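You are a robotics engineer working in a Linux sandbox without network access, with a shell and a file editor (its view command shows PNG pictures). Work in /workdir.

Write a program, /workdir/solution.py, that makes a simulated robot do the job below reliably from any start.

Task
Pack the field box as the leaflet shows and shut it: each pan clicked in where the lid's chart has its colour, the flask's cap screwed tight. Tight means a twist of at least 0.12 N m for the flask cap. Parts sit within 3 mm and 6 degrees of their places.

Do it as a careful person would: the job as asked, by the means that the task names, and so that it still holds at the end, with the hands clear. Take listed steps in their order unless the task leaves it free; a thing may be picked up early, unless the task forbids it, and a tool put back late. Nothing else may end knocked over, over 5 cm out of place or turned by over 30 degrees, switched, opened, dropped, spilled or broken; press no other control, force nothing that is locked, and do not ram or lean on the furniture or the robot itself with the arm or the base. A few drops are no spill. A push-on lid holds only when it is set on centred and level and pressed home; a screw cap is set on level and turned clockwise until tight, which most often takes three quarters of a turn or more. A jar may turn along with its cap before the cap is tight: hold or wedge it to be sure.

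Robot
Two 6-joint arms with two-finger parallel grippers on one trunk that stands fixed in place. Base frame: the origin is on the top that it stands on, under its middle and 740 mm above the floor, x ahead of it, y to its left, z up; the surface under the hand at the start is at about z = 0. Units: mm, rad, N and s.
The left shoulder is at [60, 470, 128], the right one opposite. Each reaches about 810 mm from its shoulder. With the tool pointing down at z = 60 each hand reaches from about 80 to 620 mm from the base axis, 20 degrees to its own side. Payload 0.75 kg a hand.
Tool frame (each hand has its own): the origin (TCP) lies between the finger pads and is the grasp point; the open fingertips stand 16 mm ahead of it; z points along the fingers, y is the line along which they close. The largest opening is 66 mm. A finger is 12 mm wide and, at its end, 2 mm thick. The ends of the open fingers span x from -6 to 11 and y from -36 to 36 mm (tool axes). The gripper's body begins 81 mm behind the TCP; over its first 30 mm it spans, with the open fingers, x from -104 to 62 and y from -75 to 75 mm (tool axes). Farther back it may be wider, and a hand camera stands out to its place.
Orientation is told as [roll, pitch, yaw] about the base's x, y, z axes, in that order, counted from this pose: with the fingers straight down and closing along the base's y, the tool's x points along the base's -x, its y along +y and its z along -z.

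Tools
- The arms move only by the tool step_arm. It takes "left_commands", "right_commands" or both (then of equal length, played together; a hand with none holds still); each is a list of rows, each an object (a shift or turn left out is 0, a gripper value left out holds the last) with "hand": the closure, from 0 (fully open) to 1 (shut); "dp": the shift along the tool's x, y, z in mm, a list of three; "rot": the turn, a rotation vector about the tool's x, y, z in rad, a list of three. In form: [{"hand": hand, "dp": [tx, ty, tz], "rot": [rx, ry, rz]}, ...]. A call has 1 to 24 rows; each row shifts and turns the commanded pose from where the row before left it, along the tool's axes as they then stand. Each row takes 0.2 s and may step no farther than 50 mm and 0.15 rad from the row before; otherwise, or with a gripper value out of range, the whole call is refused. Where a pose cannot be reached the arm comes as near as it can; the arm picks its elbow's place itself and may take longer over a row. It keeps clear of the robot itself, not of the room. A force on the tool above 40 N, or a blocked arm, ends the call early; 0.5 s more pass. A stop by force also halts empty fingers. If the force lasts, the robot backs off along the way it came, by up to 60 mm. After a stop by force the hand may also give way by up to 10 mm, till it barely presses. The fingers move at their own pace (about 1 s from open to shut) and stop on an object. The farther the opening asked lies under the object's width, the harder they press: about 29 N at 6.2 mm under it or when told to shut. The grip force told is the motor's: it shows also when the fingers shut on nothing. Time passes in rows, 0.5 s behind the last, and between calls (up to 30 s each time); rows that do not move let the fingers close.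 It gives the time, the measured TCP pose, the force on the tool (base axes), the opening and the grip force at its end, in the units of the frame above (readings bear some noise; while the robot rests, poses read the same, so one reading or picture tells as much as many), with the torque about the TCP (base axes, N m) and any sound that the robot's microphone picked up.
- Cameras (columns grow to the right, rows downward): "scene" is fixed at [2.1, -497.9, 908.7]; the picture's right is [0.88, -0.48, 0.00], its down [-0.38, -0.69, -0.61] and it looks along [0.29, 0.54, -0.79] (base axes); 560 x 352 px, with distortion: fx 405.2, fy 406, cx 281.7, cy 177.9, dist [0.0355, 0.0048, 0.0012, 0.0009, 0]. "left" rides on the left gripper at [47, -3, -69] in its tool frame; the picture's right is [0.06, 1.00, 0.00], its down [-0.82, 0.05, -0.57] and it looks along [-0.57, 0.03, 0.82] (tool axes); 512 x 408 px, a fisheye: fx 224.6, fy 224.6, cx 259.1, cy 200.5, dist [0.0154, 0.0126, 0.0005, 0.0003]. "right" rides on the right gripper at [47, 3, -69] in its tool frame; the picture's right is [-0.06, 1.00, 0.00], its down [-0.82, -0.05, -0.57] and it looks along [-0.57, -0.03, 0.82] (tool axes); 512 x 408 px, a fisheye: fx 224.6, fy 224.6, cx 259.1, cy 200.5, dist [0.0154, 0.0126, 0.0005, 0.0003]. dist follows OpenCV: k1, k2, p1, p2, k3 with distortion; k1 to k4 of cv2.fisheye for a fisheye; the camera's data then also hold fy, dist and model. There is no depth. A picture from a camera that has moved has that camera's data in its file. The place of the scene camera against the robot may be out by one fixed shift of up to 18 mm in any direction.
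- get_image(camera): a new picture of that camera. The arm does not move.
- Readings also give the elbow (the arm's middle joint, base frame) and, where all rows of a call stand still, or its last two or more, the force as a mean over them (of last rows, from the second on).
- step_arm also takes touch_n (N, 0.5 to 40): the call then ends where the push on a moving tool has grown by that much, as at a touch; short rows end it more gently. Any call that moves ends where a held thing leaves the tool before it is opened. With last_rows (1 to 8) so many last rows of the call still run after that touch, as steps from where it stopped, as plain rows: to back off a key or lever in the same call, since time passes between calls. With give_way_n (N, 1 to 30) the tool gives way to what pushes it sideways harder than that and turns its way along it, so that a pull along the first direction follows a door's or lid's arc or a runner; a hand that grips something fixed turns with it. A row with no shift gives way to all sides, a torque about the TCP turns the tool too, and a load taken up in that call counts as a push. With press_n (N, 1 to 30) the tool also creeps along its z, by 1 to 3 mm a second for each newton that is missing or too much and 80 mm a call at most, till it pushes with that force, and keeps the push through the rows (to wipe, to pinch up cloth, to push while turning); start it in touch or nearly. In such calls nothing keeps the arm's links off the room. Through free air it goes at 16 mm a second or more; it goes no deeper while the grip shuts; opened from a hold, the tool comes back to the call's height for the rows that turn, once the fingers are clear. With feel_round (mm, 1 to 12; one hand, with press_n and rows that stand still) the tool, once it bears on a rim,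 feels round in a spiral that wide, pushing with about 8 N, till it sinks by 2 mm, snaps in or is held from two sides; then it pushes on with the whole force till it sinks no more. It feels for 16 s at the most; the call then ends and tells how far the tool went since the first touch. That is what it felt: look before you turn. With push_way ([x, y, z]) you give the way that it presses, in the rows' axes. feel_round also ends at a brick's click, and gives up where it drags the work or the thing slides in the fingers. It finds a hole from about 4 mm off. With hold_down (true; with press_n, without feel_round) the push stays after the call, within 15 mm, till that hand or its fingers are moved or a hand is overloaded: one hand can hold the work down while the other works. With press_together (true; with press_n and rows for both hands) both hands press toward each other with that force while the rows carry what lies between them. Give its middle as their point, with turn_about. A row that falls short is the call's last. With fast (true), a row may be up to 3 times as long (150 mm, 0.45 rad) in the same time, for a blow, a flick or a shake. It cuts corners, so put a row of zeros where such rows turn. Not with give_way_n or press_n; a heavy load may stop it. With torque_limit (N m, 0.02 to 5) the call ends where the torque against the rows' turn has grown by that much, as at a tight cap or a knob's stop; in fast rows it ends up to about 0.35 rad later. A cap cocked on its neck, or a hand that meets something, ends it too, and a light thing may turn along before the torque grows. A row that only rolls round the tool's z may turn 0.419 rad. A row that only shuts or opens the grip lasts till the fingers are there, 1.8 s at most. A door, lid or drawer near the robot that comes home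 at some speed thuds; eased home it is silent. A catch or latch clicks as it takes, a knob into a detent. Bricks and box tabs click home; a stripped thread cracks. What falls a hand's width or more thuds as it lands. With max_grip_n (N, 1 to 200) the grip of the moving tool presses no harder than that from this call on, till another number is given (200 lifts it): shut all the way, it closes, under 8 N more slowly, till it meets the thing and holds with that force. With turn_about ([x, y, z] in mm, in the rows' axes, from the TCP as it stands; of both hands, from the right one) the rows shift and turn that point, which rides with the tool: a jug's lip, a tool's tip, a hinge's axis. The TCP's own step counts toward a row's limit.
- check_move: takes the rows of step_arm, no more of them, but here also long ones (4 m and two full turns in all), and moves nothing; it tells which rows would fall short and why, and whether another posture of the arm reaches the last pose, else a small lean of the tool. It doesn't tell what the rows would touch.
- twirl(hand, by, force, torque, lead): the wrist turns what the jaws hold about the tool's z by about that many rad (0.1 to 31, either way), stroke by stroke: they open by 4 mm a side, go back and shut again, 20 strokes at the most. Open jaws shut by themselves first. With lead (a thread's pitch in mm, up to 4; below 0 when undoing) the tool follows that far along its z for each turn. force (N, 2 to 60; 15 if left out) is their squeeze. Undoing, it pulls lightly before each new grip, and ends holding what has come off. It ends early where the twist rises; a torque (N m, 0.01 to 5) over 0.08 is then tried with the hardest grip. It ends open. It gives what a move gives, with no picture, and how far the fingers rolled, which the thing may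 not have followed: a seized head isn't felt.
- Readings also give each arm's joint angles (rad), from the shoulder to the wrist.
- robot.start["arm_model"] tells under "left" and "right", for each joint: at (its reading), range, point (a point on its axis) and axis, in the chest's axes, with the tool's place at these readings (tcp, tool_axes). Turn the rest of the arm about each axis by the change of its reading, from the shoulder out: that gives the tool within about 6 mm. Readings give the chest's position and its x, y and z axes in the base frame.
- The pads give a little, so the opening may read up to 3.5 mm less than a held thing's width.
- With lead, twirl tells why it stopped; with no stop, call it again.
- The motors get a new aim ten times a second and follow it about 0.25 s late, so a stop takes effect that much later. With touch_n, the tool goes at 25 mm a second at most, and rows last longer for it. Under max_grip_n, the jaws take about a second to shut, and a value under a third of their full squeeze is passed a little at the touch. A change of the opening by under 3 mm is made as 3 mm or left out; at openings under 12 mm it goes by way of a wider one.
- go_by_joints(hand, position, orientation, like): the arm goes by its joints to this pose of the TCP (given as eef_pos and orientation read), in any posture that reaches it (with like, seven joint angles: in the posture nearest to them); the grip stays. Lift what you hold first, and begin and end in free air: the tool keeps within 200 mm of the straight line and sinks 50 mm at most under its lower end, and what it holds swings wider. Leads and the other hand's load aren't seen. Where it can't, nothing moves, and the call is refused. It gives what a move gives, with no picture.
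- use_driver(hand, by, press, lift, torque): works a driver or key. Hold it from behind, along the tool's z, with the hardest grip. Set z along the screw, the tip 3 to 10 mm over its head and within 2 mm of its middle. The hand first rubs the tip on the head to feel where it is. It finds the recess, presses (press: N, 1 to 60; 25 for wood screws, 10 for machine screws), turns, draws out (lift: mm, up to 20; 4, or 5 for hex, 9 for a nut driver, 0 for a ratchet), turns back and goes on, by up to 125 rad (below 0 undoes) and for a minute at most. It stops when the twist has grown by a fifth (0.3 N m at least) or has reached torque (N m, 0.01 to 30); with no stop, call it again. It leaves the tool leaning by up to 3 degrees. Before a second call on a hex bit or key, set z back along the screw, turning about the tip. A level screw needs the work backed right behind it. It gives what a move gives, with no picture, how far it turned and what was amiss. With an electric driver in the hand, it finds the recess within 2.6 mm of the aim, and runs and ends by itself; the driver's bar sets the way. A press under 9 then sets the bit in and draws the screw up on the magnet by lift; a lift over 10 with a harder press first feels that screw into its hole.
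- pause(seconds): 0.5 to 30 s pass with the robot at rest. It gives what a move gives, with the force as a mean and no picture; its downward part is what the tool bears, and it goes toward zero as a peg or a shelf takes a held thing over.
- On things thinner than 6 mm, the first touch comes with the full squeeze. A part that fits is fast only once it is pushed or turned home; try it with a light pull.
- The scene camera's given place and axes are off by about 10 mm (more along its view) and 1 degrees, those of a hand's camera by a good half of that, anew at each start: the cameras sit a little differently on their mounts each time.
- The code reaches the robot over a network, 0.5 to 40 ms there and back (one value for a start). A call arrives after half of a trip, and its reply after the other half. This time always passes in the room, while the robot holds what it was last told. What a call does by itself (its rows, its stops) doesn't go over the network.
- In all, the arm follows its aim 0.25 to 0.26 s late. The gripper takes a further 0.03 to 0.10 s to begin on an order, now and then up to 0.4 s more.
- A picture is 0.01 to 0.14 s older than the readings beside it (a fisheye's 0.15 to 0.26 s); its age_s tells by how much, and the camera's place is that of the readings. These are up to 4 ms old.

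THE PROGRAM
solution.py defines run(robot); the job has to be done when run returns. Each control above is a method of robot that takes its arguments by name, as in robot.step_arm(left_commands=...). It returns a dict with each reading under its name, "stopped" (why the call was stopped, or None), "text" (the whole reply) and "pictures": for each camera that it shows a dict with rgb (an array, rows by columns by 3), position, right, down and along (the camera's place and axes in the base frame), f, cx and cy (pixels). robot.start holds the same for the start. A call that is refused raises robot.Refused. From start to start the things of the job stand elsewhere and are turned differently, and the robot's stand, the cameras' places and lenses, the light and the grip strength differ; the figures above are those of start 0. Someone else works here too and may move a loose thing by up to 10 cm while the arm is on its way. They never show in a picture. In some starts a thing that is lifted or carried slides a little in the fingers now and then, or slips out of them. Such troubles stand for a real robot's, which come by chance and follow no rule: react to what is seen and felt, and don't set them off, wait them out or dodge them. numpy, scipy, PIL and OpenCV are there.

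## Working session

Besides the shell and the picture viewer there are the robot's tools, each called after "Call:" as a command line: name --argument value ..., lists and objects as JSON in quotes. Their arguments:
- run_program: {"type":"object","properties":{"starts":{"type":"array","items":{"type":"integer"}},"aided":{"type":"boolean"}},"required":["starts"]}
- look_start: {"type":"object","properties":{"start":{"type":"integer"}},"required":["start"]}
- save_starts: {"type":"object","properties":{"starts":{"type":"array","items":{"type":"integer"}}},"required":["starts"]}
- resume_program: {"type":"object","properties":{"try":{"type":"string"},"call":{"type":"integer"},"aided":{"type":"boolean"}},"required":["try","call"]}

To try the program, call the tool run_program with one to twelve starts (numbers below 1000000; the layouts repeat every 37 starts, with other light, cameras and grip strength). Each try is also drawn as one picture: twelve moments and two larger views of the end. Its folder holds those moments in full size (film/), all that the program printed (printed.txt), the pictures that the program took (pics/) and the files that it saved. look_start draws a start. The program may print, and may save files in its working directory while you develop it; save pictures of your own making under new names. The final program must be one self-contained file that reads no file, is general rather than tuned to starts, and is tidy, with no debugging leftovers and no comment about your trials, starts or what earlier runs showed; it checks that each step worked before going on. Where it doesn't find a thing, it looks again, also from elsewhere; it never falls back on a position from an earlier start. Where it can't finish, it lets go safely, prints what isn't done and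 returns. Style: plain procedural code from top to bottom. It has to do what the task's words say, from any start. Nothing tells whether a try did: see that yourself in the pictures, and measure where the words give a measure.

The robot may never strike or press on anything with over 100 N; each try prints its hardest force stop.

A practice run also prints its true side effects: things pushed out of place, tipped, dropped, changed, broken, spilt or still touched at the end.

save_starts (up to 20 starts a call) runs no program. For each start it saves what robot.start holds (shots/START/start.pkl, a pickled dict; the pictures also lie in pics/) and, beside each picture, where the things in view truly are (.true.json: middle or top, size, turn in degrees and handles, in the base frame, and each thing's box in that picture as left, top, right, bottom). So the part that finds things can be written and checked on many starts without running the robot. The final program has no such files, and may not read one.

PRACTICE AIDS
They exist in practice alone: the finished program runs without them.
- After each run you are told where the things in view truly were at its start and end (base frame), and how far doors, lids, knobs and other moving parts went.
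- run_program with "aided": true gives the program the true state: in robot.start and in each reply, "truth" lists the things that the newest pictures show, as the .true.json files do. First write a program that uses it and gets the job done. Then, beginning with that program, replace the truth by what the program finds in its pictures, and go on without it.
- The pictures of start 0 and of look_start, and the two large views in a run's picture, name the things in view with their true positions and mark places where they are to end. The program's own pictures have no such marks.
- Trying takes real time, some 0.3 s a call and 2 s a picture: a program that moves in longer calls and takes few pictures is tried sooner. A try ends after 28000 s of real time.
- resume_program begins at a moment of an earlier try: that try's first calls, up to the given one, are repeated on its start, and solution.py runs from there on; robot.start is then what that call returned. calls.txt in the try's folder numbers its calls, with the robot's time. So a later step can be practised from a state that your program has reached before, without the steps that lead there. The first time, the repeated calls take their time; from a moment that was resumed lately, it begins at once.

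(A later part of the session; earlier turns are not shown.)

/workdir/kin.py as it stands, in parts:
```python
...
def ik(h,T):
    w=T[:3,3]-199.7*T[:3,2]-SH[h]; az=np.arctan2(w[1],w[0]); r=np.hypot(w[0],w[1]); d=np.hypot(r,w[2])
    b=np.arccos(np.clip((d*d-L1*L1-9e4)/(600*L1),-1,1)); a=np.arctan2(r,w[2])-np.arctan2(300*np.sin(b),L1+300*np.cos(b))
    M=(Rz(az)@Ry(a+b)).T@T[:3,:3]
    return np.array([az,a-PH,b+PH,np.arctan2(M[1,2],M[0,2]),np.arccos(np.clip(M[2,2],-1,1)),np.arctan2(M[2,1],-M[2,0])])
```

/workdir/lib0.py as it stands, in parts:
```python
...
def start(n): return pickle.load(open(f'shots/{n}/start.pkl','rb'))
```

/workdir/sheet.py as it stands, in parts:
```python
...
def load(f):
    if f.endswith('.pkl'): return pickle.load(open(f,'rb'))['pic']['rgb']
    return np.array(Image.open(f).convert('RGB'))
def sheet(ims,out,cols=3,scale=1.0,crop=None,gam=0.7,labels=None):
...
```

View /workdir/tmp/a.png

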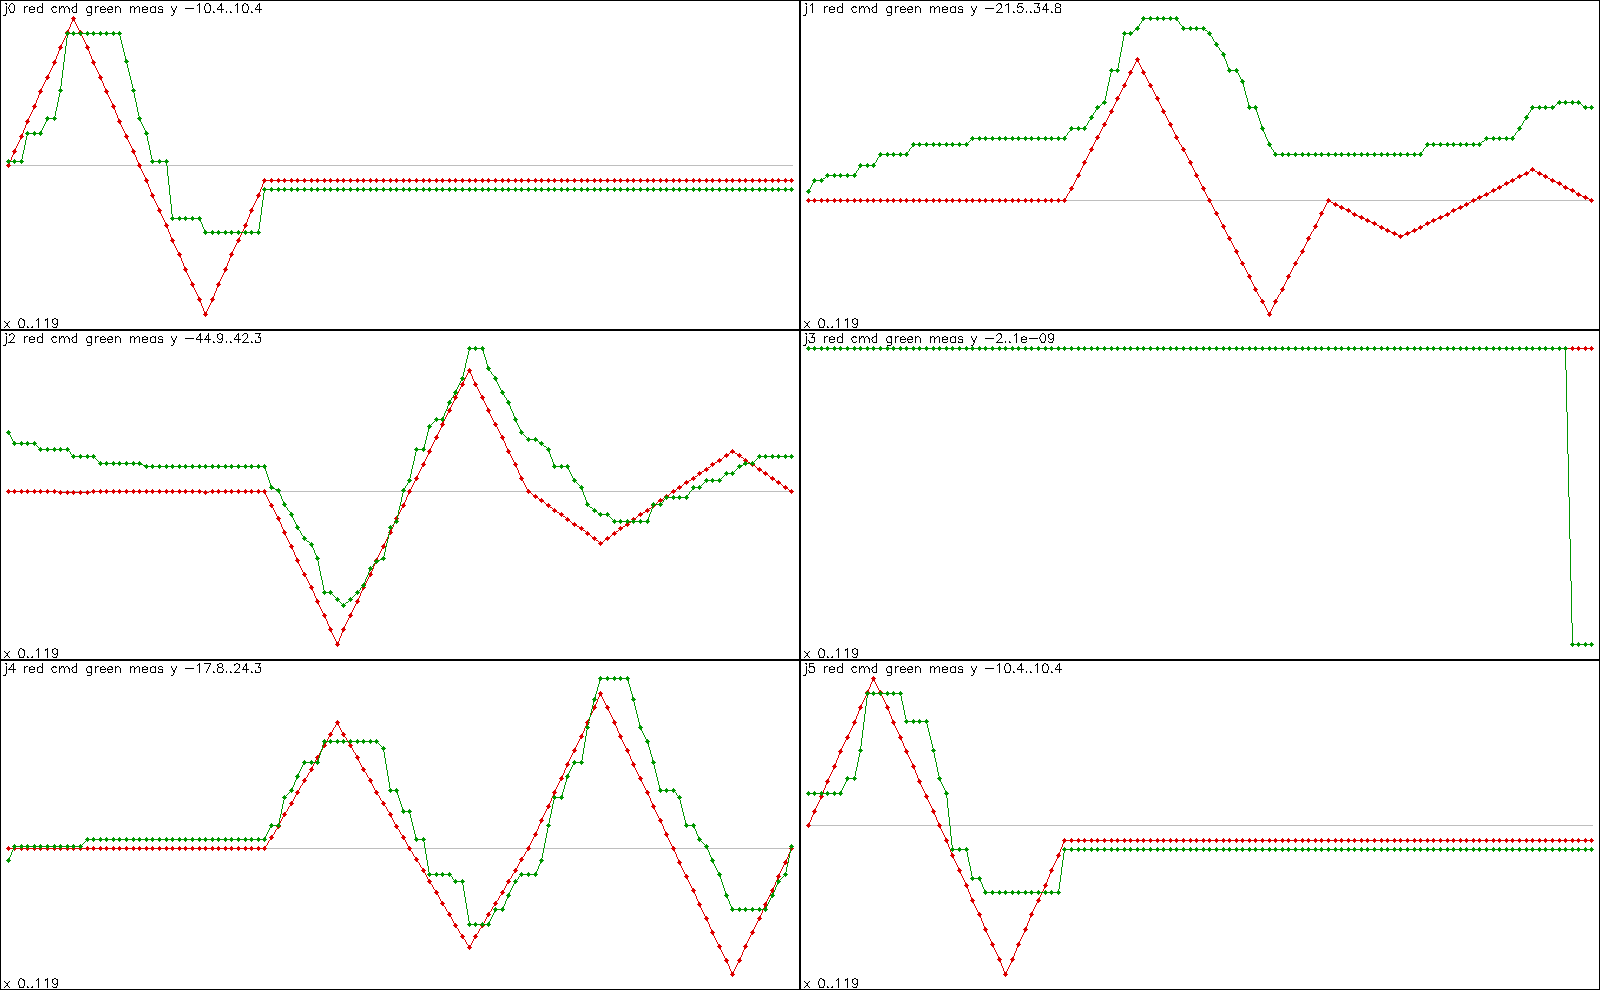

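```bash
cd /workdir
mkdir -p src; cat > src/a_math.py <<'EOF'
"""Pack the field box as its leaflet shows and shut it.

Lengths are in mm and angles in rad. A pose is a 4x4 matrix. The box's frame has
its origin on the table under the box's middle, x to the right as seen from the
front and y toward the hinge. A part's frame has its origin under the part's
middle and x along its length.
"""
import itertools

import cv2
import numpy as np
from scipy.ndimage import gaussian_filter1d, map_coordinates
from scipy.optimize import linear_sum_assignment
from scipy.spatial.transform import Rotation

inv = np.linalg.inv
norm = np.linalg.norm
PI = np.pi
HANDS = ("left", "right")

# Everything that the program learns while it runs.
W = {}


class Trouble(Exception):
    """A step did not work."""


# ---------------------------------------------------------------- geometry

def rot_x(a):
    c, s = np.cos(a), np.sin(a)
    return np.array([[1, 0, 0], [0, c, -s], [0, s, c]])


def rot_y(a):
    c, s = np.cos(a), np.sin(a)
    return np.array([[c, 0, s], [0, 1, 0], [-s, 0, c]])


def rot_z(a):
    c, s = np.cos(a), np.sin(a)
    return np.array([[c, -s, 0], [s, c, 0], [0, 0, 1]])


def pose(R=None, t=(0, 0, 0)):
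    T = np.eye(4)
    if R is not None:
        T[:3, :3] = R
    T[:3, 3] = t
    return T


def flat(x, y, yaw, z=0.0):
    return pose(rot_z(yaw), (x, y, z))


def turn_of(R):
    return Rotation.from_matrix(R).as_rotvec()


def turned(v):
    return cv2.Rodrigues(np.asarray(v, float))[0]


def from_vector(x):
    return pose(turned(x[3:6]), x[:3])


def to_vector(T):
    return np.r_[T[:3, 3], turn_of(T[:3, :3])]


def apply(T, points):
    return np.asarray(points, float) @ T[:3, :3].T + T[:3, 3]


def shifted(T, d):
    return pose(T[:3, :3], T[:3, 3] + d)


def raised(T, dz):
    return shifted(T, np.array([0, 0, dz]))


def yaw_of(T):
    return np.arctan2(T[1, 0], T[0, 0])


def tilt_of(T):
    return np.arccos(np.clip(abs(T[2, 2]), 0, 1))


def wrap(a, period=2 * PI):
    return (a + period / 2) % period - period / 2


def unit(v):
    return v / (norm(v, axis=-1, keepdims=True) + 1e-12)


def solve(residuals, x, prior, scale, rounds=4):
    """Robust Gauss-Newton fit. `prior` holds the spreads of x about zero.

    Returns x and its information matrix without the prior.
    """
    x = np.array(x, float)
    prior = np.asarray(prior, float)
    for _ in range(rounds):
        r = residuals(x)
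        J = np.stack([(residuals(x + d) - r) / d.sum() for d in np.diag(prior * 1e-4)], 1)
        weight = 1 / (scale ** 2 + r ** 2)
        info = J.T @ (J * weight[:, None])
        x -= np.linalg.solve(info + np.diag(prior ** -2), J.T @ (r * weight) + x / prior ** 2)
    return x, info


# -------------------------------------------------------------- kinematics

SHOULDER = {"left": np.array([60, 470, 127.9]), "right": np.array([60, -470, 127.9])}
DOWN = np.diag([-1.0, 1, -1])
UPPER_ARM, CRANK = np.hypot(59.55, 300), np.arctan2(59.55, 300)
FOREARM, WRIST_TO_TCP, TCP_TO_TIP = 300.0, 199.7, 16.0
TIP = pose(t=(0, 0, TCP_TO_TIP))
JOINT_LOW = np.array([-2.9, -1.7, 0.36, -2.6, 0.25, -2.9])
JOINT_HIGH = np.array([2.9, 1.18, 3.0, 2.6, 2.1, 2.9])


def arm_points(hand, q):
    """The elbow, the wrist and the pose of the fingertips' middle."""
    R = rot_z(q[0]) @ rot_y(q[1])
    elbow = SHOULDER[hand] + R @ [59.55, 0, 300]
    R = R @ rot_y(q[2])
    wrist = elbow + R[:, 2] * FOREARM
    R = R @ rot_z(q[3]) @ rot_y(q[4]) @ rot_z(q[5])
    return elbow, wrist, pose(R, wrist + R[:, 2] * (WRIST_TO_TCP + TCP_TO_TIP))


def forward(hand, q):
    return arm_points(hand, q)[2]


def backward(hand, T):
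    """The joint angles, elbow up, that put the fingertips at T."""
    w = T[:3, 3] - (WRIST_TO_TCP + TCP_TO_TIP) * T[:3, 2] - SHOULDER[hand]
    swing = np.arctan2(w[1], w[0])
    cosine = (w @ w - UPPER_ARM ** 2 - FOREARM ** 2) / (2 * UPPER_ARM * FOREARM)
    bend = np.arccos(np.clip(cosine, -1, 1))
    lean = np.arctan2(np.hypot(w[0], w[1]), w[2]) - np.arctan2(
        FOREARM * np.sin(bend), UPPER_ARM + FOREARM * np.cos(bend))
    M = (rot_z(swing) @ rot_y(lean + bend)).T @ T[:3, :3]
    return np.array([swing, lean - CRANK, bend + CRANK, np.arctan2(M[1, 2], M[0, 2]),
                     np.arccos(np.clip(M[2, 2], -1, 1)), np.arctan2(M[2, 1], -M[2, 0])])


def read_pose(hand, reply):
    R = Rotation.from_euler("xyz", reply[hand + "_orientation"]).as_matrix() @ DOWN
    return pose(R, reply[hand + "_eef_pos"]) @ TIP


# ----------------------------------------------------------------- cameras

def given_camera_pose(picture):
    U, _, V = np.linalg.svd(np.array([picture[k] for k in ("right", "down", "along")], float).T)
    return pose(U @ V, picture["position"])


def project(lens, points):
    """Pixels of points given in the camera's frame."""
    k = lens["dist"]
    x, y, z = points[..., 0], points[..., 1], points[..., 2]
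    if lens["model"] == "fisheye":
        r = np.hypot(x, y) + 1e-9
        a = np.arctan2(r, z)
        s = a * a
        gain = a * (1 + s * (k[0] + s * (k[1] + s * (k[2] + s * k[3])))) / r
    else:
        z = np.maximum(z, 1e-3)
        s = np.minimum((x * x + y * y) / z ** 2, 4)
        gain = (1 + s * (k[0] + s * k[1])) / z
    return np.stack([lens["cx"] + lens["f"] * gain * x, lens["cy"] + lens["fy"] * gain * y], -1)


def sample(image, pixels):
    """Bilinear samples of a float image at an array of pixels."""
    at = [pixels[..., 1], pixels[..., 0]]
    if image.ndim == 2:
        return map_coordinates(image, at, order=1, mode="nearest")
    return np.stack([map_coordinates(image[..., c], at, order=1, mode="nearest")
                     for c in range(image.shape[2])], -1)


def in_picture(view, pixels):
    rows, columns = view["grey"].shape
    x, y = pixels[..., 0], pixels[..., 1]
    inside = (x > 3) & (y > 3) & (x < columns - 4) & (y < rows - 4)
    if view["lens"]["model"] == "fisheye":
        inside &= np.hypot(x - view["lens"]["cx"], y - view["lens"]["cy"]) < 242
    return inside


def view_of(picture):
    """A picture with its lens and its brightness on a logarithmic scale."""
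    rgb = np.asarray(picture["rgb"], np.float32)
    lens = {k: picture[k] for k in ("f", "fy", "cx", "cy", "dist", "model")}
    return {"lens": lens, "rgb": rgb, "grey": np.log(rgb.mean(2) + 4)}


def along(a, b, count):
    """Points spread over a line, each with the line's direction."""
    a, b = np.array(a, float), np.array(b, float)
    points = a + (b - a) * ((np.arange(count) + 0.5) / count)[:, None]
    return np.c_[points, np.tile(unit(b - a), (count, 1))]


def line_pixels(view, T, marks):
    """Pixels and pixel normals of marks (point, direction) in a frame at T from the camera."""
    pixels = project(view["lens"], apply(T, marks[:, :3]))
    d = unit(project(view["lens"], apply(T, marks[:, :3] + 0.3 * marks[:, 3:6])) - pixels)
    return pixels, np.c_[d[:, 1], -d[:, 0]]


def line_errors(view, T, marks, found):
    pixels, normals = line_pixels(view, T, marks)
    return ((found - pixels) * normals).sum(1)


def profiles(image, pixels, normals, offsets, spread=1.5):
    """The image along each normal, averaged a little along the edge."""
    tangents = np.c_[-normals[:, 1], normals[:, 0]]
    across = pixels[:, None] + offsets[None, :, None] * normals[:, None]
    return np.mean([sample(image, across + s * tangents[:, None]) for s in (-spread, 0, spread)], 0)


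def peaks(response, offsets, reach):
    """The place and height of each row's highest local peak within `reach` of zero."""
    middle = response[:, 1:-1]
    is_peak = (middle >= response[:, :-2]) & (middle > response[:, 2:]) & (abs(offsets[1:-1]) <= reach)
    k = np.where(is_peak, middle, -np.inf).argmax(1) + 1
    rows = np.arange(len(k))
    a, b, c = response[rows, k - 1], response[rows, k], response[rows, k + 1]
    place = offsets[k] + (offsets[1] - offsets[0]) * np.clip(0.5 * (a - c) / (a - 2 * b + c - 1e-9), -1, 1)
    return place, np.where(is_peak.any(1), b, 0)
EOF
cat > tmp/fing.py <<'EOF'
import sys,pickle; sys.path.insert(0,'.')
exec(open('src/a_math.py').read())
from sheet import *
from scipy.optimize import least_squares
np.set_printoptions(precision=3,suppress=True,linewidth=200)
ld=lambda f:pickle.load(open(f,'rb'))
data=[]
for n in range(37):
    d=ld(f'shots/{n}/start.pkl')
    for h in HANDS: data.append((n,h,[(view_of(d['pictures'][h]),d[h+'_width'])],inv(read_pose(h,d))@given_camera_pose(d['pictures'][h])))
M={h:from_vector(np.median([to_vector(x[3]) for x in data if x[1]==h],0)) for h in HANDS}
for h in HANDS: print(h,to_vector(M[h]))
L=[ld(f'runs/006_start34/F_{c}.pkl') for c in (0,0.25,0.5,0.75)]
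data.append((34,'left',[(view_of(x['pic']),x['r']['left_width']) for x in L],None))
def marks(P,w):
    x0,x1,y0,ya,sa,ta,sb,tb=P; out=[];sg=[]
    for s in (1,-1):
        A=np.array([x0,s*(w/2+ya),0]); B=np.array([-x1,s*(w/2+y0),0])
        out+=[along(A+30*np.array([sa,s*ta,-1]),A+2*np.array([sa,s*ta,-1]),10),along(B+[7.5,0,0],B+[1.5,0,0],6),along(B+2*np.array([-sb,s*tb,-1]),B+35*np.array([-sb,s*tb,-1]),10)]
        sg+=[s]*26
    m=np.vstack(out); m[:,3:]*=-np.array(sg)[:,None]; return m
P=np.array([4.5,4.5,0,1.2,0.38,0.41,0.38,0.09])
G=np.array(list(itertools.product(np.arange(-12,12.1,1.5),repeat=3)))
X=[]
def meas(v,T,m,R):
    px,nr=line_pixels(v,T,m); off=np.arange(-R-3,R+3.1,0.5)
    pr=profiles(v['rgb'].mean(2),px,nr,off); s,hgt=peaks(gaussian_filter1d(pr,1.5,axis=1,order=1),off,R)
    return px+s[:,None]*nr,hgt>0.8
for n,h,vs,_ in data:
    v,w=vs[0]; m=marks(P,w); T=inv(M[h]); px,nr=line_pixels(v,T,m)
    g=cv2.GaussianBlur(v['grey'],(0,0),1.5)
    pp=project(v['lens'],apply(T,m[None,:,:3]-G[:,None]))
    sc=np.clip(sample(g,pp+2*nr)-sample(g,pp-2*nr),-.2,.3).mean(1); X.append(np.r_[G[sc.argmax()],0,0,0])
X=np.array(X); sig=np.array([5,5,5,.008,.008,.008])
for it in range(5):
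    MS=[]
    for i,(n,h,vs,_) in enumerate(data):
        ms=[meas(v,inv(pose(t=X[i,:3])@M[h]@from_vector(np.r_[0,0,0,X[i,3:]])),marks(P,w),[6,4,3,2,2][it]) for v,w in vs]; MS.append(ms)
    def R(i,P,x):
        n,h,vs,_=data[i]
        return np.concatenate([line_errors(v,inv(pose(t=x[:3])@M[h]@from_vector(np.r_[0,0,0,x[3:]])),marks(P,w)[ok],f[ok]) for (v,w),(f,ok) in zip(vs,MS[i])])
    H=np.diag(1/np.array([1,1,1,1,.1,.1,.1,.1])**2);b=np.zeros(8)
    for i in range(len(data)):
        X[i],_=solve(lambda x:R(i,P,x),X[i],sig,0.4)
        r=R(i,P,X[i]); z=np.r_[P,X[i]]; J=np.stack([(R(i,(z+d)[:8],(z+d)[8:])-r)/1e-5 for d in np.eye(14)*1e-5],1); wt=1/(.16+r*r)
        A=J.T@(J*wt[:,None]); g=J.T@(r*wt); A[8:,8:]+=np.diag(sig**-2.); g[8:]+=X[i]/sig**2
        K=A[:8,8:]@inv(A[8:,8:]); H+=A[:8,:8]-K@A[8:,:8]; b+=g[:8]-K@g[8:]
    print(P,np.median(np.abs(np.concatenate([R(i,P,X[i]) for i in range(len(data))]))),X.mean(0),X.std(0))
    P=P-np.linalg.solve(H,b)
print(np.abs(X).max(0),X[68],X[-1]); print(np.round([np.median(np.abs(R(i,P,X[i]))) for i in range(len(data))],2)); print([int(MS[i][0][1].sum()) for i in range(len(data))])
ims=[]
for i in (0,7,25,40,68,74):
    n,h,vs,_=data[i]; v,w=vs[-1]; im=cv2.resize(v['rgb'].astype(np.uint8),None,fx=3,fy=3,interpolation=cv2.INTER_CUBIC)
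    for q in line_pixels(v,inv(pose(t=X[i,:3])@M[h]@from_vector(np.r_[0,0,0,X[i,3:]])),marks(P,w))[0]: cv2.circle(im,tuple(int(a) for a in q*3+1.5),1,(255,0,0),-1)
    ims.append(im)
sheet(ims,'tmp/a.png',2,1,crop=(120*3,145*3,400*3,260*3),gam=0.5)
EOF
time python3 tmp/fing.py
```

```text
left [ 47.028  -2.8   -84.906  -0.49   -0.461   1.46 ]
right [ 47.56    3.229 -84.245  -0.469  -0.498   1.574]
[4.5  4.5  0.   1.2  0.38 0.41 0.38 0.09] 1.1835800884636432 [-3.274  0.127  2.335  0.001  0.002  0.001] [4.783 3.603 5.38  0.005 0.005 0.003]
[6.345 2.525 0.058 0.583 0.384 0.184 0.35  0.09 ] 0.19614051851519276 [-1.787  0.2    0.209 -0.001  0.001 -0.   ] [4.911 3.61  5.618 0.005 0.005 0.005]
[7.413 1.587 0.073 3.233 0.386 0.043 0.337 0.087] 0.10042066716189169 [-0.818  0.079 -0.023 -0.001  0.002 -0.001] [4.855 3.57  5.683 0.005 0.005 0.006]
[7.951 1.099 0.02  3.448 0.389 0.032 0.343 0.091] 0.08777377585104167 [-0.379  0.069  0.09  -0.     0.002 -0.001] [4.875 3.531 5.697 0.005 0.005 0.007]
[8.162 0.868 0.014 3.481 0.391 0.025 0.347 0.092] 0.10381379149356787 [-0.072  0.085  0.18  -0.001  0.002 -0.001] [4.944 3.523 5.691 0.005 0.005 0.007]
[13.571  8.915 13.485  0.016  0.013  0.025] [ 1.824  1.11   4.331 -0.002  0.009  0.007] [1.245 1.046 3.896 0.006 0.01  0.007]
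[0.14 0.13 0.12 0.11 0.12 0.11 0.09 0.23 0.11 0.18 0.13 0.23 0.09 0.15 0.09 0.15 0.13 0.12 0.15 0.14 0.11 0.33 0.13 0.15 0.12 0.13 0.16 0.14 0.11 0.15 0.18 0.05 0.1  0.1  0.1  0.1  0.1  0.13 0.11
 0.13 0.13 0.11 0.12 0.2  0.11 0.18 0.11 0.32 0.11 0.13 0.11 0.1  0.09 0.16 0.12 0.18 0.1  0.11 0.13 0.1  0.1  0.09 0.13 0.16 0.16 0.14 0.13 0.15 0.1  0.11 0.2  0.11 0.09 0.1  0.16]
[48, 30, 41, 41, 45, 43, 44, 41, 45, 33, 43, 46, 44, 36, 40, 43, 38, 40, 35, 47, 42, 36, 37, 39, 52, 40, 44, 39, 45, 39, 36, 14, 40, 43, 43, 12, 42, 52, 40, 37, 39, 47, 42, 37, 42, 42, 45, 30, 40, 46, 36, 43, 42, 42, 41, 28, 42, 41, 43, 46, 37, 41, 44, 35, 48, 39, 51, 42, 43, 47, 27, 50, 39, 49, 43]
real	0m14.464s
user	0m13.468s
sys	0m0.820s
```

View /workdir/tmp/a.png

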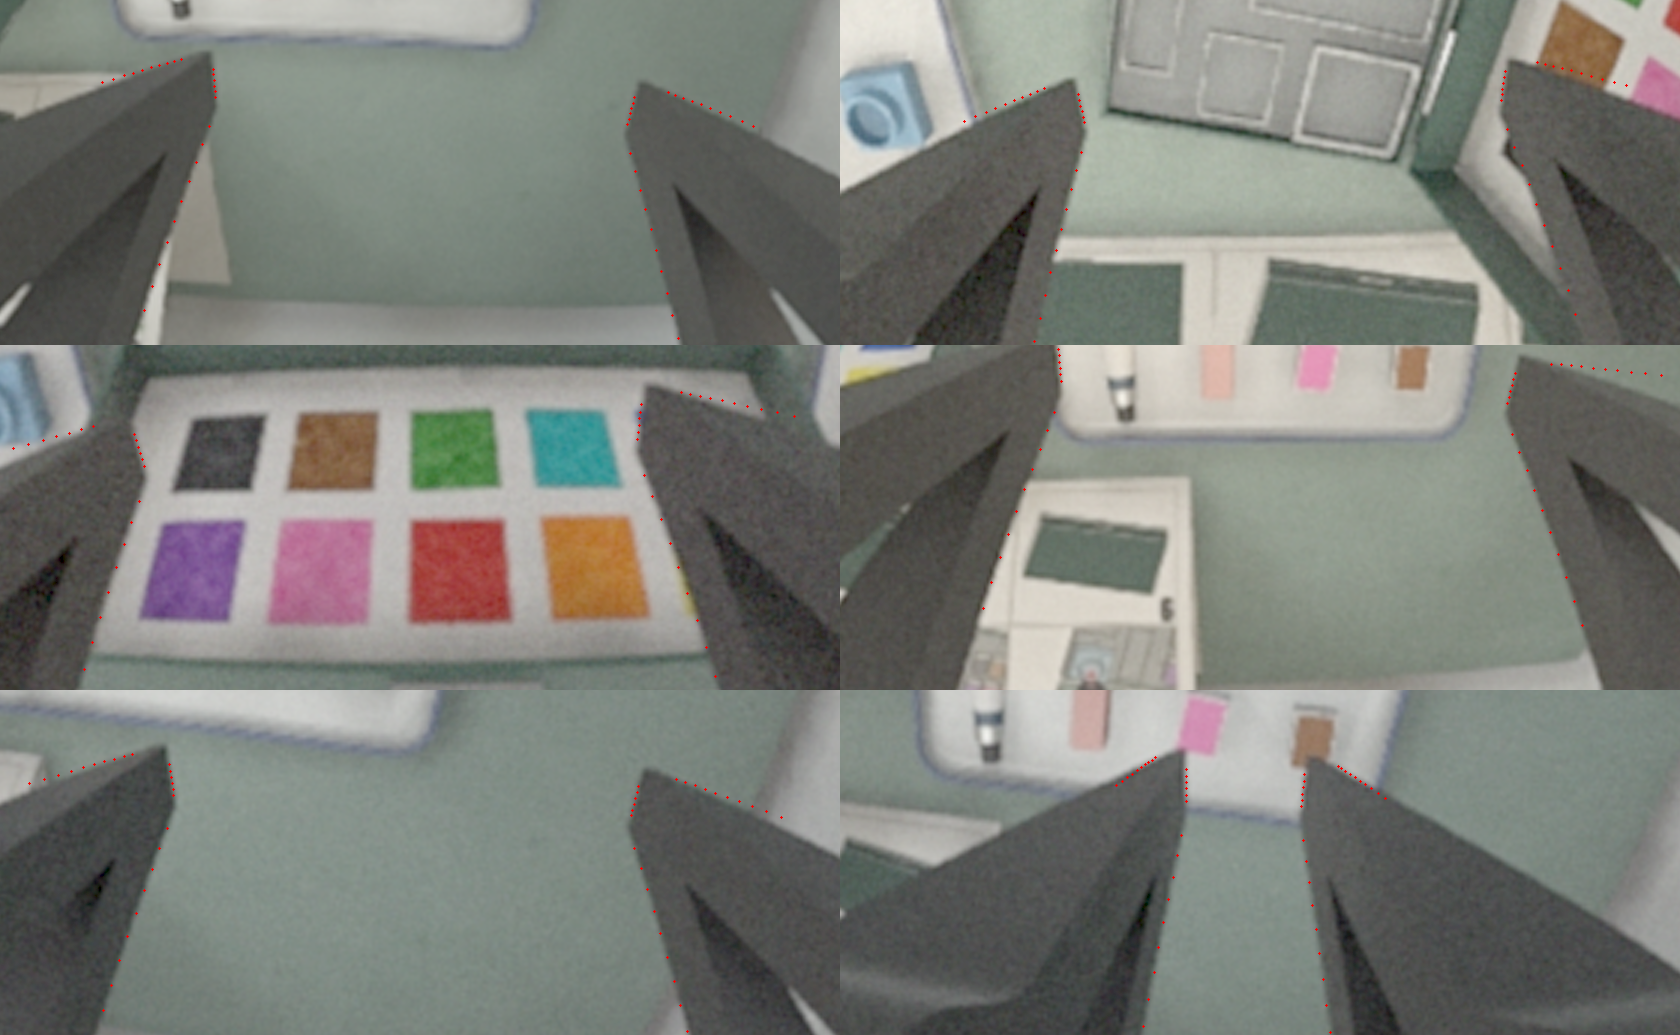

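```bash
cd /workdir; ls; ls src tmp runs
```

```text
base0.py
base1.py
exp1.py
geo.py
kin.py
lib0.py
mk.sh
pics
runs
sheet.py
shots
solution.py
src
start0
tmp
runs:
002_start1
004_start25
005_start28
006_start34
007_start0
007_start24
007_start6
008_start17
009_start17

src:
a_math.py

tmp:
a.png
b.png
ba.pkl
ba.py
fing.py
fr.py
fr2.py
fuse.py
kc.py
leaf.py
mount.py
ortho.py
r1.png
r2.png
sheet0.png
sheet1.png
sheet2.png
sheet3.png
tri.py
```

```bash
cd /workdir; cat src/a_math.py; cat geo.py; cat kin.py; cat base1.py
```

```text
"""Pack the field box as its leaflet shows and shut it.

Lengths are in mm and angles in rad. A pose is a 4x4 matrix. The box's frame has
its origin on the table under the box's middle, x to the right as seen from the
front and y toward the hinge. A part's frame has its origin under the part's
middle and x along its length.
"""
import itertools

import cv2
import numpy as np
from scipy.ndimage import gaussian_filter1d, map_coordinates
from scipy.optimize import linear_sum_assignment
from scipy.spatial.transform import Rotation

inv = np.linalg.inv
norm = np.linalg.norm
PI = np.pi
HANDS = ("left", "right")

# Everything that the program learns while it runs.
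W = {}


class Trouble(Exception):
    """A step did not work."""


# ---------------------------------------------------------------- geometry

def rot_x(a):
    c, s = np.cos(a), np.sin(a)
    return np.array([[1, 0, 0], [0, c, -s], [0, s, c]])


def rot_y(a):
    c, s = np.cos(a), np.sin(a)
    return np.array([[c, 0, s], [0, 1, 0], [-s, 0, c]])


def rot_z(a):
    c, s = np.cos(a), np.sin(a)
    return np.array([[c, -s, 0], [s, c, 0], [0, 0, 1]])


def pose(R=None, t=(0, 0, 0)):
    T = np.eye(4)
    if R is not None:
        T[:3, :3] = R
    T[:3, 3] = t
    return T


def flat(x, y, yaw, z=0.0):
    return pose(rot_z(yaw), (x, y, z))


def turn_of(R):
    return Rotation.from_matrix(R).as_rotvec()


def turned(v):
    return cv2.Rodrigues(np.asarray(v, float))[0]


def from_vector(x):
    return pose(turned(x[3:6]), x[:3])


def to_vector(T):
    return np.r_[T[:3, 3], turn_of(T[:3, :3])]


def apply(T, points):
    return np.asarray(points, float) @ T[:3, :3].T + T[:3, 3]


def shifted(T, d):
    return pose(T[:3, :3], T[:3, 3] + d)


def raised(T, dz):
    return shifted(T, np.array([0, 0, dz]))


def yaw_of(T):
    return np.arctan2(T[1, 0], T[0, 0])


def tilt_of(T):
    return np.arccos(np.clip(abs(T[2, 2]), 0, 1))


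def wrap(a, period=2 * PI):
    return (a + period / 2) % period - period / 2


def unit(v):
    return v / (norm(v, axis=-1, keepdims=True) + 1e-12)


def solve(residuals, x, prior, scale, rounds=4):
    """Robust Gauss-Newton fit. `prior` holds the spreads of x about zero.

    Returns x and its information matrix without the prior.
    """
    x = np.array(x, float)
    prior = np.asarray(prior, float)
    for _ in range(rounds):
        r = residuals(x)
        J = np.stack([(residuals(x + d) - r) / d.sum() for d in np.diag(prior * 1e-4)], 1)
        weight = 1 / (scale ** 2 + r ** 2)
        info = J.T @ (J * weight[:, None])
        x -= np.linalg.solve(info + np.diag(prior ** -2), J.T @ (r * weight) + x / prior ** 2)
    return x, info


# -------------------------------------------------------------- kinematics

SHOULDER = {"left": np.array([60, 470, 127.9]), "right": np.array([60, -470, 127.9])}
DOWN = np.diag([-1.0, 1, -1])
UPPER_ARM, CRANK = np.hypot(59.55, 300), np.arctan2(59.55, 300)
FOREARM, WRIST_TO_TCP, TCP_TO_TIP = 300.0, 199.7, 16.0
TIP = pose(t=(0, 0, TCP_TO_TIP))
JOINT_LOW = np.array([-2.9, -1.7, 0.36, -2.6, 0.25, -2.9])
JOINT_HIGH = np.array([2.9, 1.18, 3.0, 2.6, 2.1, 2.9])


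def arm_points(hand, q):
    """The elbow, the wrist and the pose of the fingertips' middle."""
    R = rot_z(q[0]) @ rot_y(q[1])
    elbow = SHOULDER[hand] + R @ [59.55, 0, 300]
    R = R @ rot_y(q[2])
    wrist = elbow + R[:, 2] * FOREARM
    R = R @ rot_z(q[3]) @ rot_y(q[4]) @ rot_z(q[5])
    return elbow, wrist, pose(R, wrist + R[:, 2] * (WRIST_TO_TCP + TCP_TO_TIP))


def forward(hand, q):
    return arm_points(hand, q)[2]


def backward(hand, T):
    """The joint angles, elbow up, that put the fingertips at T."""
    w = T[:3, 3] - (WRIST_TO_TCP + TCP_TO_TIP) * T[:3, 2] - SHOULDER[hand]
    swing = np.arctan2(w[1], w[0])
    cosine = (w @ w - UPPER_ARM ** 2 - FOREARM ** 2) / (2 * UPPER_ARM * FOREARM)
    bend = np.arccos(np.clip(cosine, -1, 1))
    lean = np.arctan2(np.hypot(w[0], w[1]), w[2]) - np.arctan2(
        FOREARM * np.sin(bend), UPPER_ARM + FOREARM * np.cos(bend))
    M = (rot_z(swing) @ rot_y(lean + bend)).T @ T[:3, :3]
    return np.array([swing, lean - CRANK, bend + CRANK, np.arctan2(M[1, 2], M[0, 2]),
                     np.arccos(np.clip(M[2, 2], -1, 1)), np.arctan2(M[2, 1], -M[2, 0])])


def read_pose(hand, reply):
    R = Rotation.from_euler("xyz", reply[hand + "_orientation"]).as_matrix() @ DOWN
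    return pose(R, reply[hand + "_eef_pos"]) @ TIP


# ----------------------------------------------------------------- cameras

def given_camera_pose(picture):
    U, _, V = np.linalg.svd(np.array([picture[k] for k in ("right", "down", "along")], float).T)
    return pose(U @ V, picture["position"])


def project(lens, points):
    """Pixels of points given in the camera's frame."""
    k = lens["dist"]
    x, y, z = points[..., 0], points[..., 1], points[..., 2]
    if lens["model"] == "fisheye":
        r = np.hypot(x, y) + 1e-9
        a = np.arctan2(r, z)
        s = a * a
        gain = a * (1 + s * (k[0] + s * (k[1] + s * (k[2] + s * k[3])))) / r
    else:
        z = np.maximum(z, 1e-3)
        s = np.minimum((x * x + y * y) / z ** 2, 4)
        gain = (1 + s * (k[0] + s * k[1])) / z
    return np.stack([lens["cx"] + lens["f"] * gain * x, lens["cy"] + lens["fy"] * gain * y], -1)


def sample(image, pixels):
    """Bilinear samples of a float image at an array of pixels."""
    at = [pixels[..., 1], pixels[..., 0]]
    if image.ndim == 2:
        return map_coordinates(image, at, order=1, mode="nearest")
    return np.stack([map_coordinates(image[..., c], at, order=1, mode="nearest")
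                     for c in range(image.shape[2])], -1)


def in_picture(view, pixels):
    rows, columns = view["grey"].shape
    x, y = pixels[..., 0], pixels[..., 1]
    inside = (x > 3) & (y > 3) & (x < columns - 4) & (y < rows - 4)
    if view["lens"]["model"] == "fisheye":
        inside &= np.hypot(x - view["lens"]["cx"], y - view["lens"]["cy"]) < 242
    return inside


def view_of(picture):
    """A picture with its lens and its brightness on a logarithmic scale."""
    rgb = np.asarray(picture["rgb"], np.float32)
    lens = {k: picture[k] for k in ("f", "fy", "cx", "cy", "dist", "model")}
    return {"lens": lens, "rgb": rgb, "grey": np.log(rgb.mean(2) + 4)}


def along(a, b, count):
    """Points spread over a line, each with the line's direction."""
    a, b = np.array(a, float), np.array(b, float)
    points = a + (b - a) * ((np.arange(count) + 0.5) / count)[:, None]
    return np.c_[points, np.tile(unit(b - a), (count, 1))]


def line_pixels(view, T, marks):
    """Pixels and pixel normals of marks (point, direction) in a frame at T from the camera."""
    pixels = project(view["lens"], apply(T, marks[:, :3]))
    d = unit(project(view["lens"], apply(T, marks[:, :3] + 0.3 * marks[:, 3:6])) - pixels)
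    return pixels, np.c_[d[:, 1], -d[:, 0]]


def line_errors(view, T, marks, found):
    pixels, normals = line_pixels(view, T, marks)
    return ((found - pixels) * normals).sum(1)


def profiles(image, pixels, normals, offsets, spread=1.5):
    """The image along each normal, averaged a little along the edge."""
    tangents = np.c_[-normals[:, 1], normals[:, 0]]
    across = pixels[:, None] + offsets[None, :, None] * normals[:, None]
    return np.mean([sample(image, across + s * tangents[:, None]) for s in (-spread, 0, spread)], 0)


def peaks(response, offsets, reach):
    """The place and height of each row's highest local peak within `reach` of zero."""
    middle = response[:, 1:-1]
    is_peak = (middle >= response[:, :-2]) & (middle > response[:, 2:]) & (abs(offsets[1:-1]) <= reach)
    k = np.where(is_peak, middle, -np.inf).argmax(1) + 1
    rows = np.arange(len(k))
    a, b, c = response[rows, k - 1], response[rows, k], response[rows, k + 1]
    place = offsets[k] + (offsets[1] - offsets[0]) * np.clip(0.5 * (a - c) / (a - 2 * b + c - 1e-9), -1, 1)
    return place, np.where(is_peak.any(1), b, 0)
import numpy as np, cv2, pickle
from scipy.spatial.transform import Rotation as Rot
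from scipy.ndimage import map_coordinates, gaussian_filter1d
np.set_printoptions(precision=2,suppress=True,linewidth=200)
def mk(R=None,t=(0,0,0)):
    T=np.eye(4)
    if R is not None: T[:3,:3]=R
    T[:3,3]=t; return T
def expT(x): return mk(Rot.from_rotvec(x[3:6]).as_matrix(),x[:3])
def logT(T): return np.r_[T[:3,3],Rot.from_matrix(T[:3,:3]).as_rotvec()]
inv=np.linalg.inv
def app(T,X): return np.asarray(X,float)@T[:3,:3].T+T[:3,3]
def Tflat(x,y,yawdeg,z=0): return mk(Rot.from_euler('z',yawdeg,degrees=True).as_matrix(),(x,y,z))
def camT(p):
    R=np.array([p['right'],p['down'],p['along']],float).T
    U,_,V=np.linalg.svd(R); return mk(U@V,p['position'])
def projc(p,c):
    d=p['dist']
    r=np.hypot(c[...,0],c[...,1])+1e-9; th=np.arctan2(r,c[...,2]); t2=th*th
    td=th*(1+t2*(d[0]+t2*(d[1]+t2*(d[2]+t2*d[3]))))/r
    return np.stack([p['cx']+p['f']*td*c[...,0],p['cy']+p['fy']*td*c[...,1]],-1)
def raysc(p,uv):
    uv=np.asarray(uv,float); x=(uv[...,0]-p['cx'])/p['f']; y=(uv[...,1]-p['cy'])/p['fy']; d=p['dist']
    td=np.hypot(x,y)+1e-9; th=td.copy()
    for i in range(12):
        t2=th*th; th=td/(1+t2*(d[0]+t2*(d[1]+t2*(d[2]+t2*d[3]))))
    s=np.sin(th)/td
    return np.stack([x*s,y*s,np.cos(th)],-1)
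def samp(g,uv): return map_coordinates(g,[uv[...,1],uv[...,0]],order=1,mode='nearest')
def ortho(p,Tco,x0,x1,y0,y1,z,s,img=None):
    u,v=np.meshgrid(np.arange(x0,x1,1/s),np.arange(y1,y0,-1/s))
    uv=projc(p,app(Tco,np.stack([u,v,np.full(u.shape,z)],-1))).astype(np.float32)
    return cv2.remap(p['rgb'] if img is None else img,uv[...,0],uv[...,1],cv2.INTER_CUBIC)
def ld(f): return pickle.load(open(f,'rb'))
from geo import *
R0=np.diag([-1.,1,-1])
def Rof(o): return Rot.from_euler('xyz',o).as_matrix()@R0
def Rx(a): c,s=np.cos(a),np.sin(a); return np.array([[1,0,0],[0,c,-s],[0,s,c]])
def Ry(a): c,s=np.cos(a),np.sin(a); return np.array([[c,0,s],[0,1,0],[-s,0,c]])
def Rz(a): c,s=np.cos(a),np.sin(a); return np.array([[c,-s,0],[s,c,0],[0,0,1]])
SH={'left':np.array([60,470,127.9]),'right':np.array([60,-470,127.9])}
def jq(h,r):
    q=np.array(r[h+'_joint angles'],float)[[0,1,3,4,5,6]]
    return q*([-1,1,1,-1,1,-1] if h=='left' else 1)
def fk(h,q):
    R=Rz(q[0])@Ry(q[1]); p=SH[h]+R@[59.55,0,300]
    R=R@Ry(q[2]); p=p+R@[0,0,300]
    R=R@Rz(q[3])@Ry(q[4])@Rz(q[5]); p=p+R@[0,0,199.7]
    return mk(R,p)
def Tread(h,r): return mk(Rof(r[h+'_orientation']),r[h+'_eef_pos'])
L1=np.hypot(59.55,300); PH=np.arctan2(59.55,300)
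def ik(h,T):
    w=T[:3,3]-199.7*T[:3,2]-SH[h]; az=np.arctan2(w[1],w[0]); r=np.hypot(w[0],w[1]); d=np.hypot(r,w[2])
    b=np.arccos(np.clip((d*d-L1*L1-9e4)/(600*L1),-1,1)); a=np.arctan2(r,w[2])-np.arctan2(300*np.sin(b),L1+300*np.cos(b))
    M=(Rz(az)@Ry(a+b)).T@T[:3,:3]
    return np.array([az,a-PH,b+PH,np.arctan2(M[1,2],M[0,2]),np.arccos(np.clip(M[2,2],-1,1)),np.arctan2(M[2,1],-M[2,0])])
S={}
def init(robot):
    S['robot']=robot; S['r']=robot.start; S['n']=0
    for h in ('left','right'): S[h]=Tread(h,robot.start)
def rows_path(T,path,ms=40,mr=0.14):
    rows=[]
    for U in path:
        rv=Rot.from_matrix(T[:3,:3].T@U[:3,:3]).as_rotvec(); d=U[:3,3]-T[:3,3]
        n=max(1,int(np.ceil(max(np.linalg.norm(d)/ms,np.linalg.norm(rv)/mr)))); R=T[:3,:3]
        for i in range(n):
            rows.append({'dp':(R.T@d/n).tolist(),'rot':(rv/n).tolist()}); R=R@Rot.from_rotvec(rv/n).as_matrix()
        T=U
    return rows
def play(h,path,ms=40,**k):
    rows=rows_path(S[h],path,ms)
    for i in range(0,len(rows),24): S['r']=S['robot'].step_arm(**{h+'_commands':rows[i:i+24]},**k)
    S[h]=path[-1]; return S['r']
def now(h): return Tread(h,S['r'])
def fm(a,p=1): return ' '.join('%6.*f'%(p,x) for x in a)
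def grip(h,c,n=1,**k): S['r']=S['robot'].step_arm(**{h+'_commands':[{'hand':c}]*n},**k)
def snap(c,name):
    r=S['robot'].get_image(camera=c); p=r['pictures'][c]
    pickle.dump({'pic':p,'r':{k:v for k,v in S['r'].items() if k!='pictures'},'truth':r.get('truth')},open(name+'.pkl','wb'))
    return p
```

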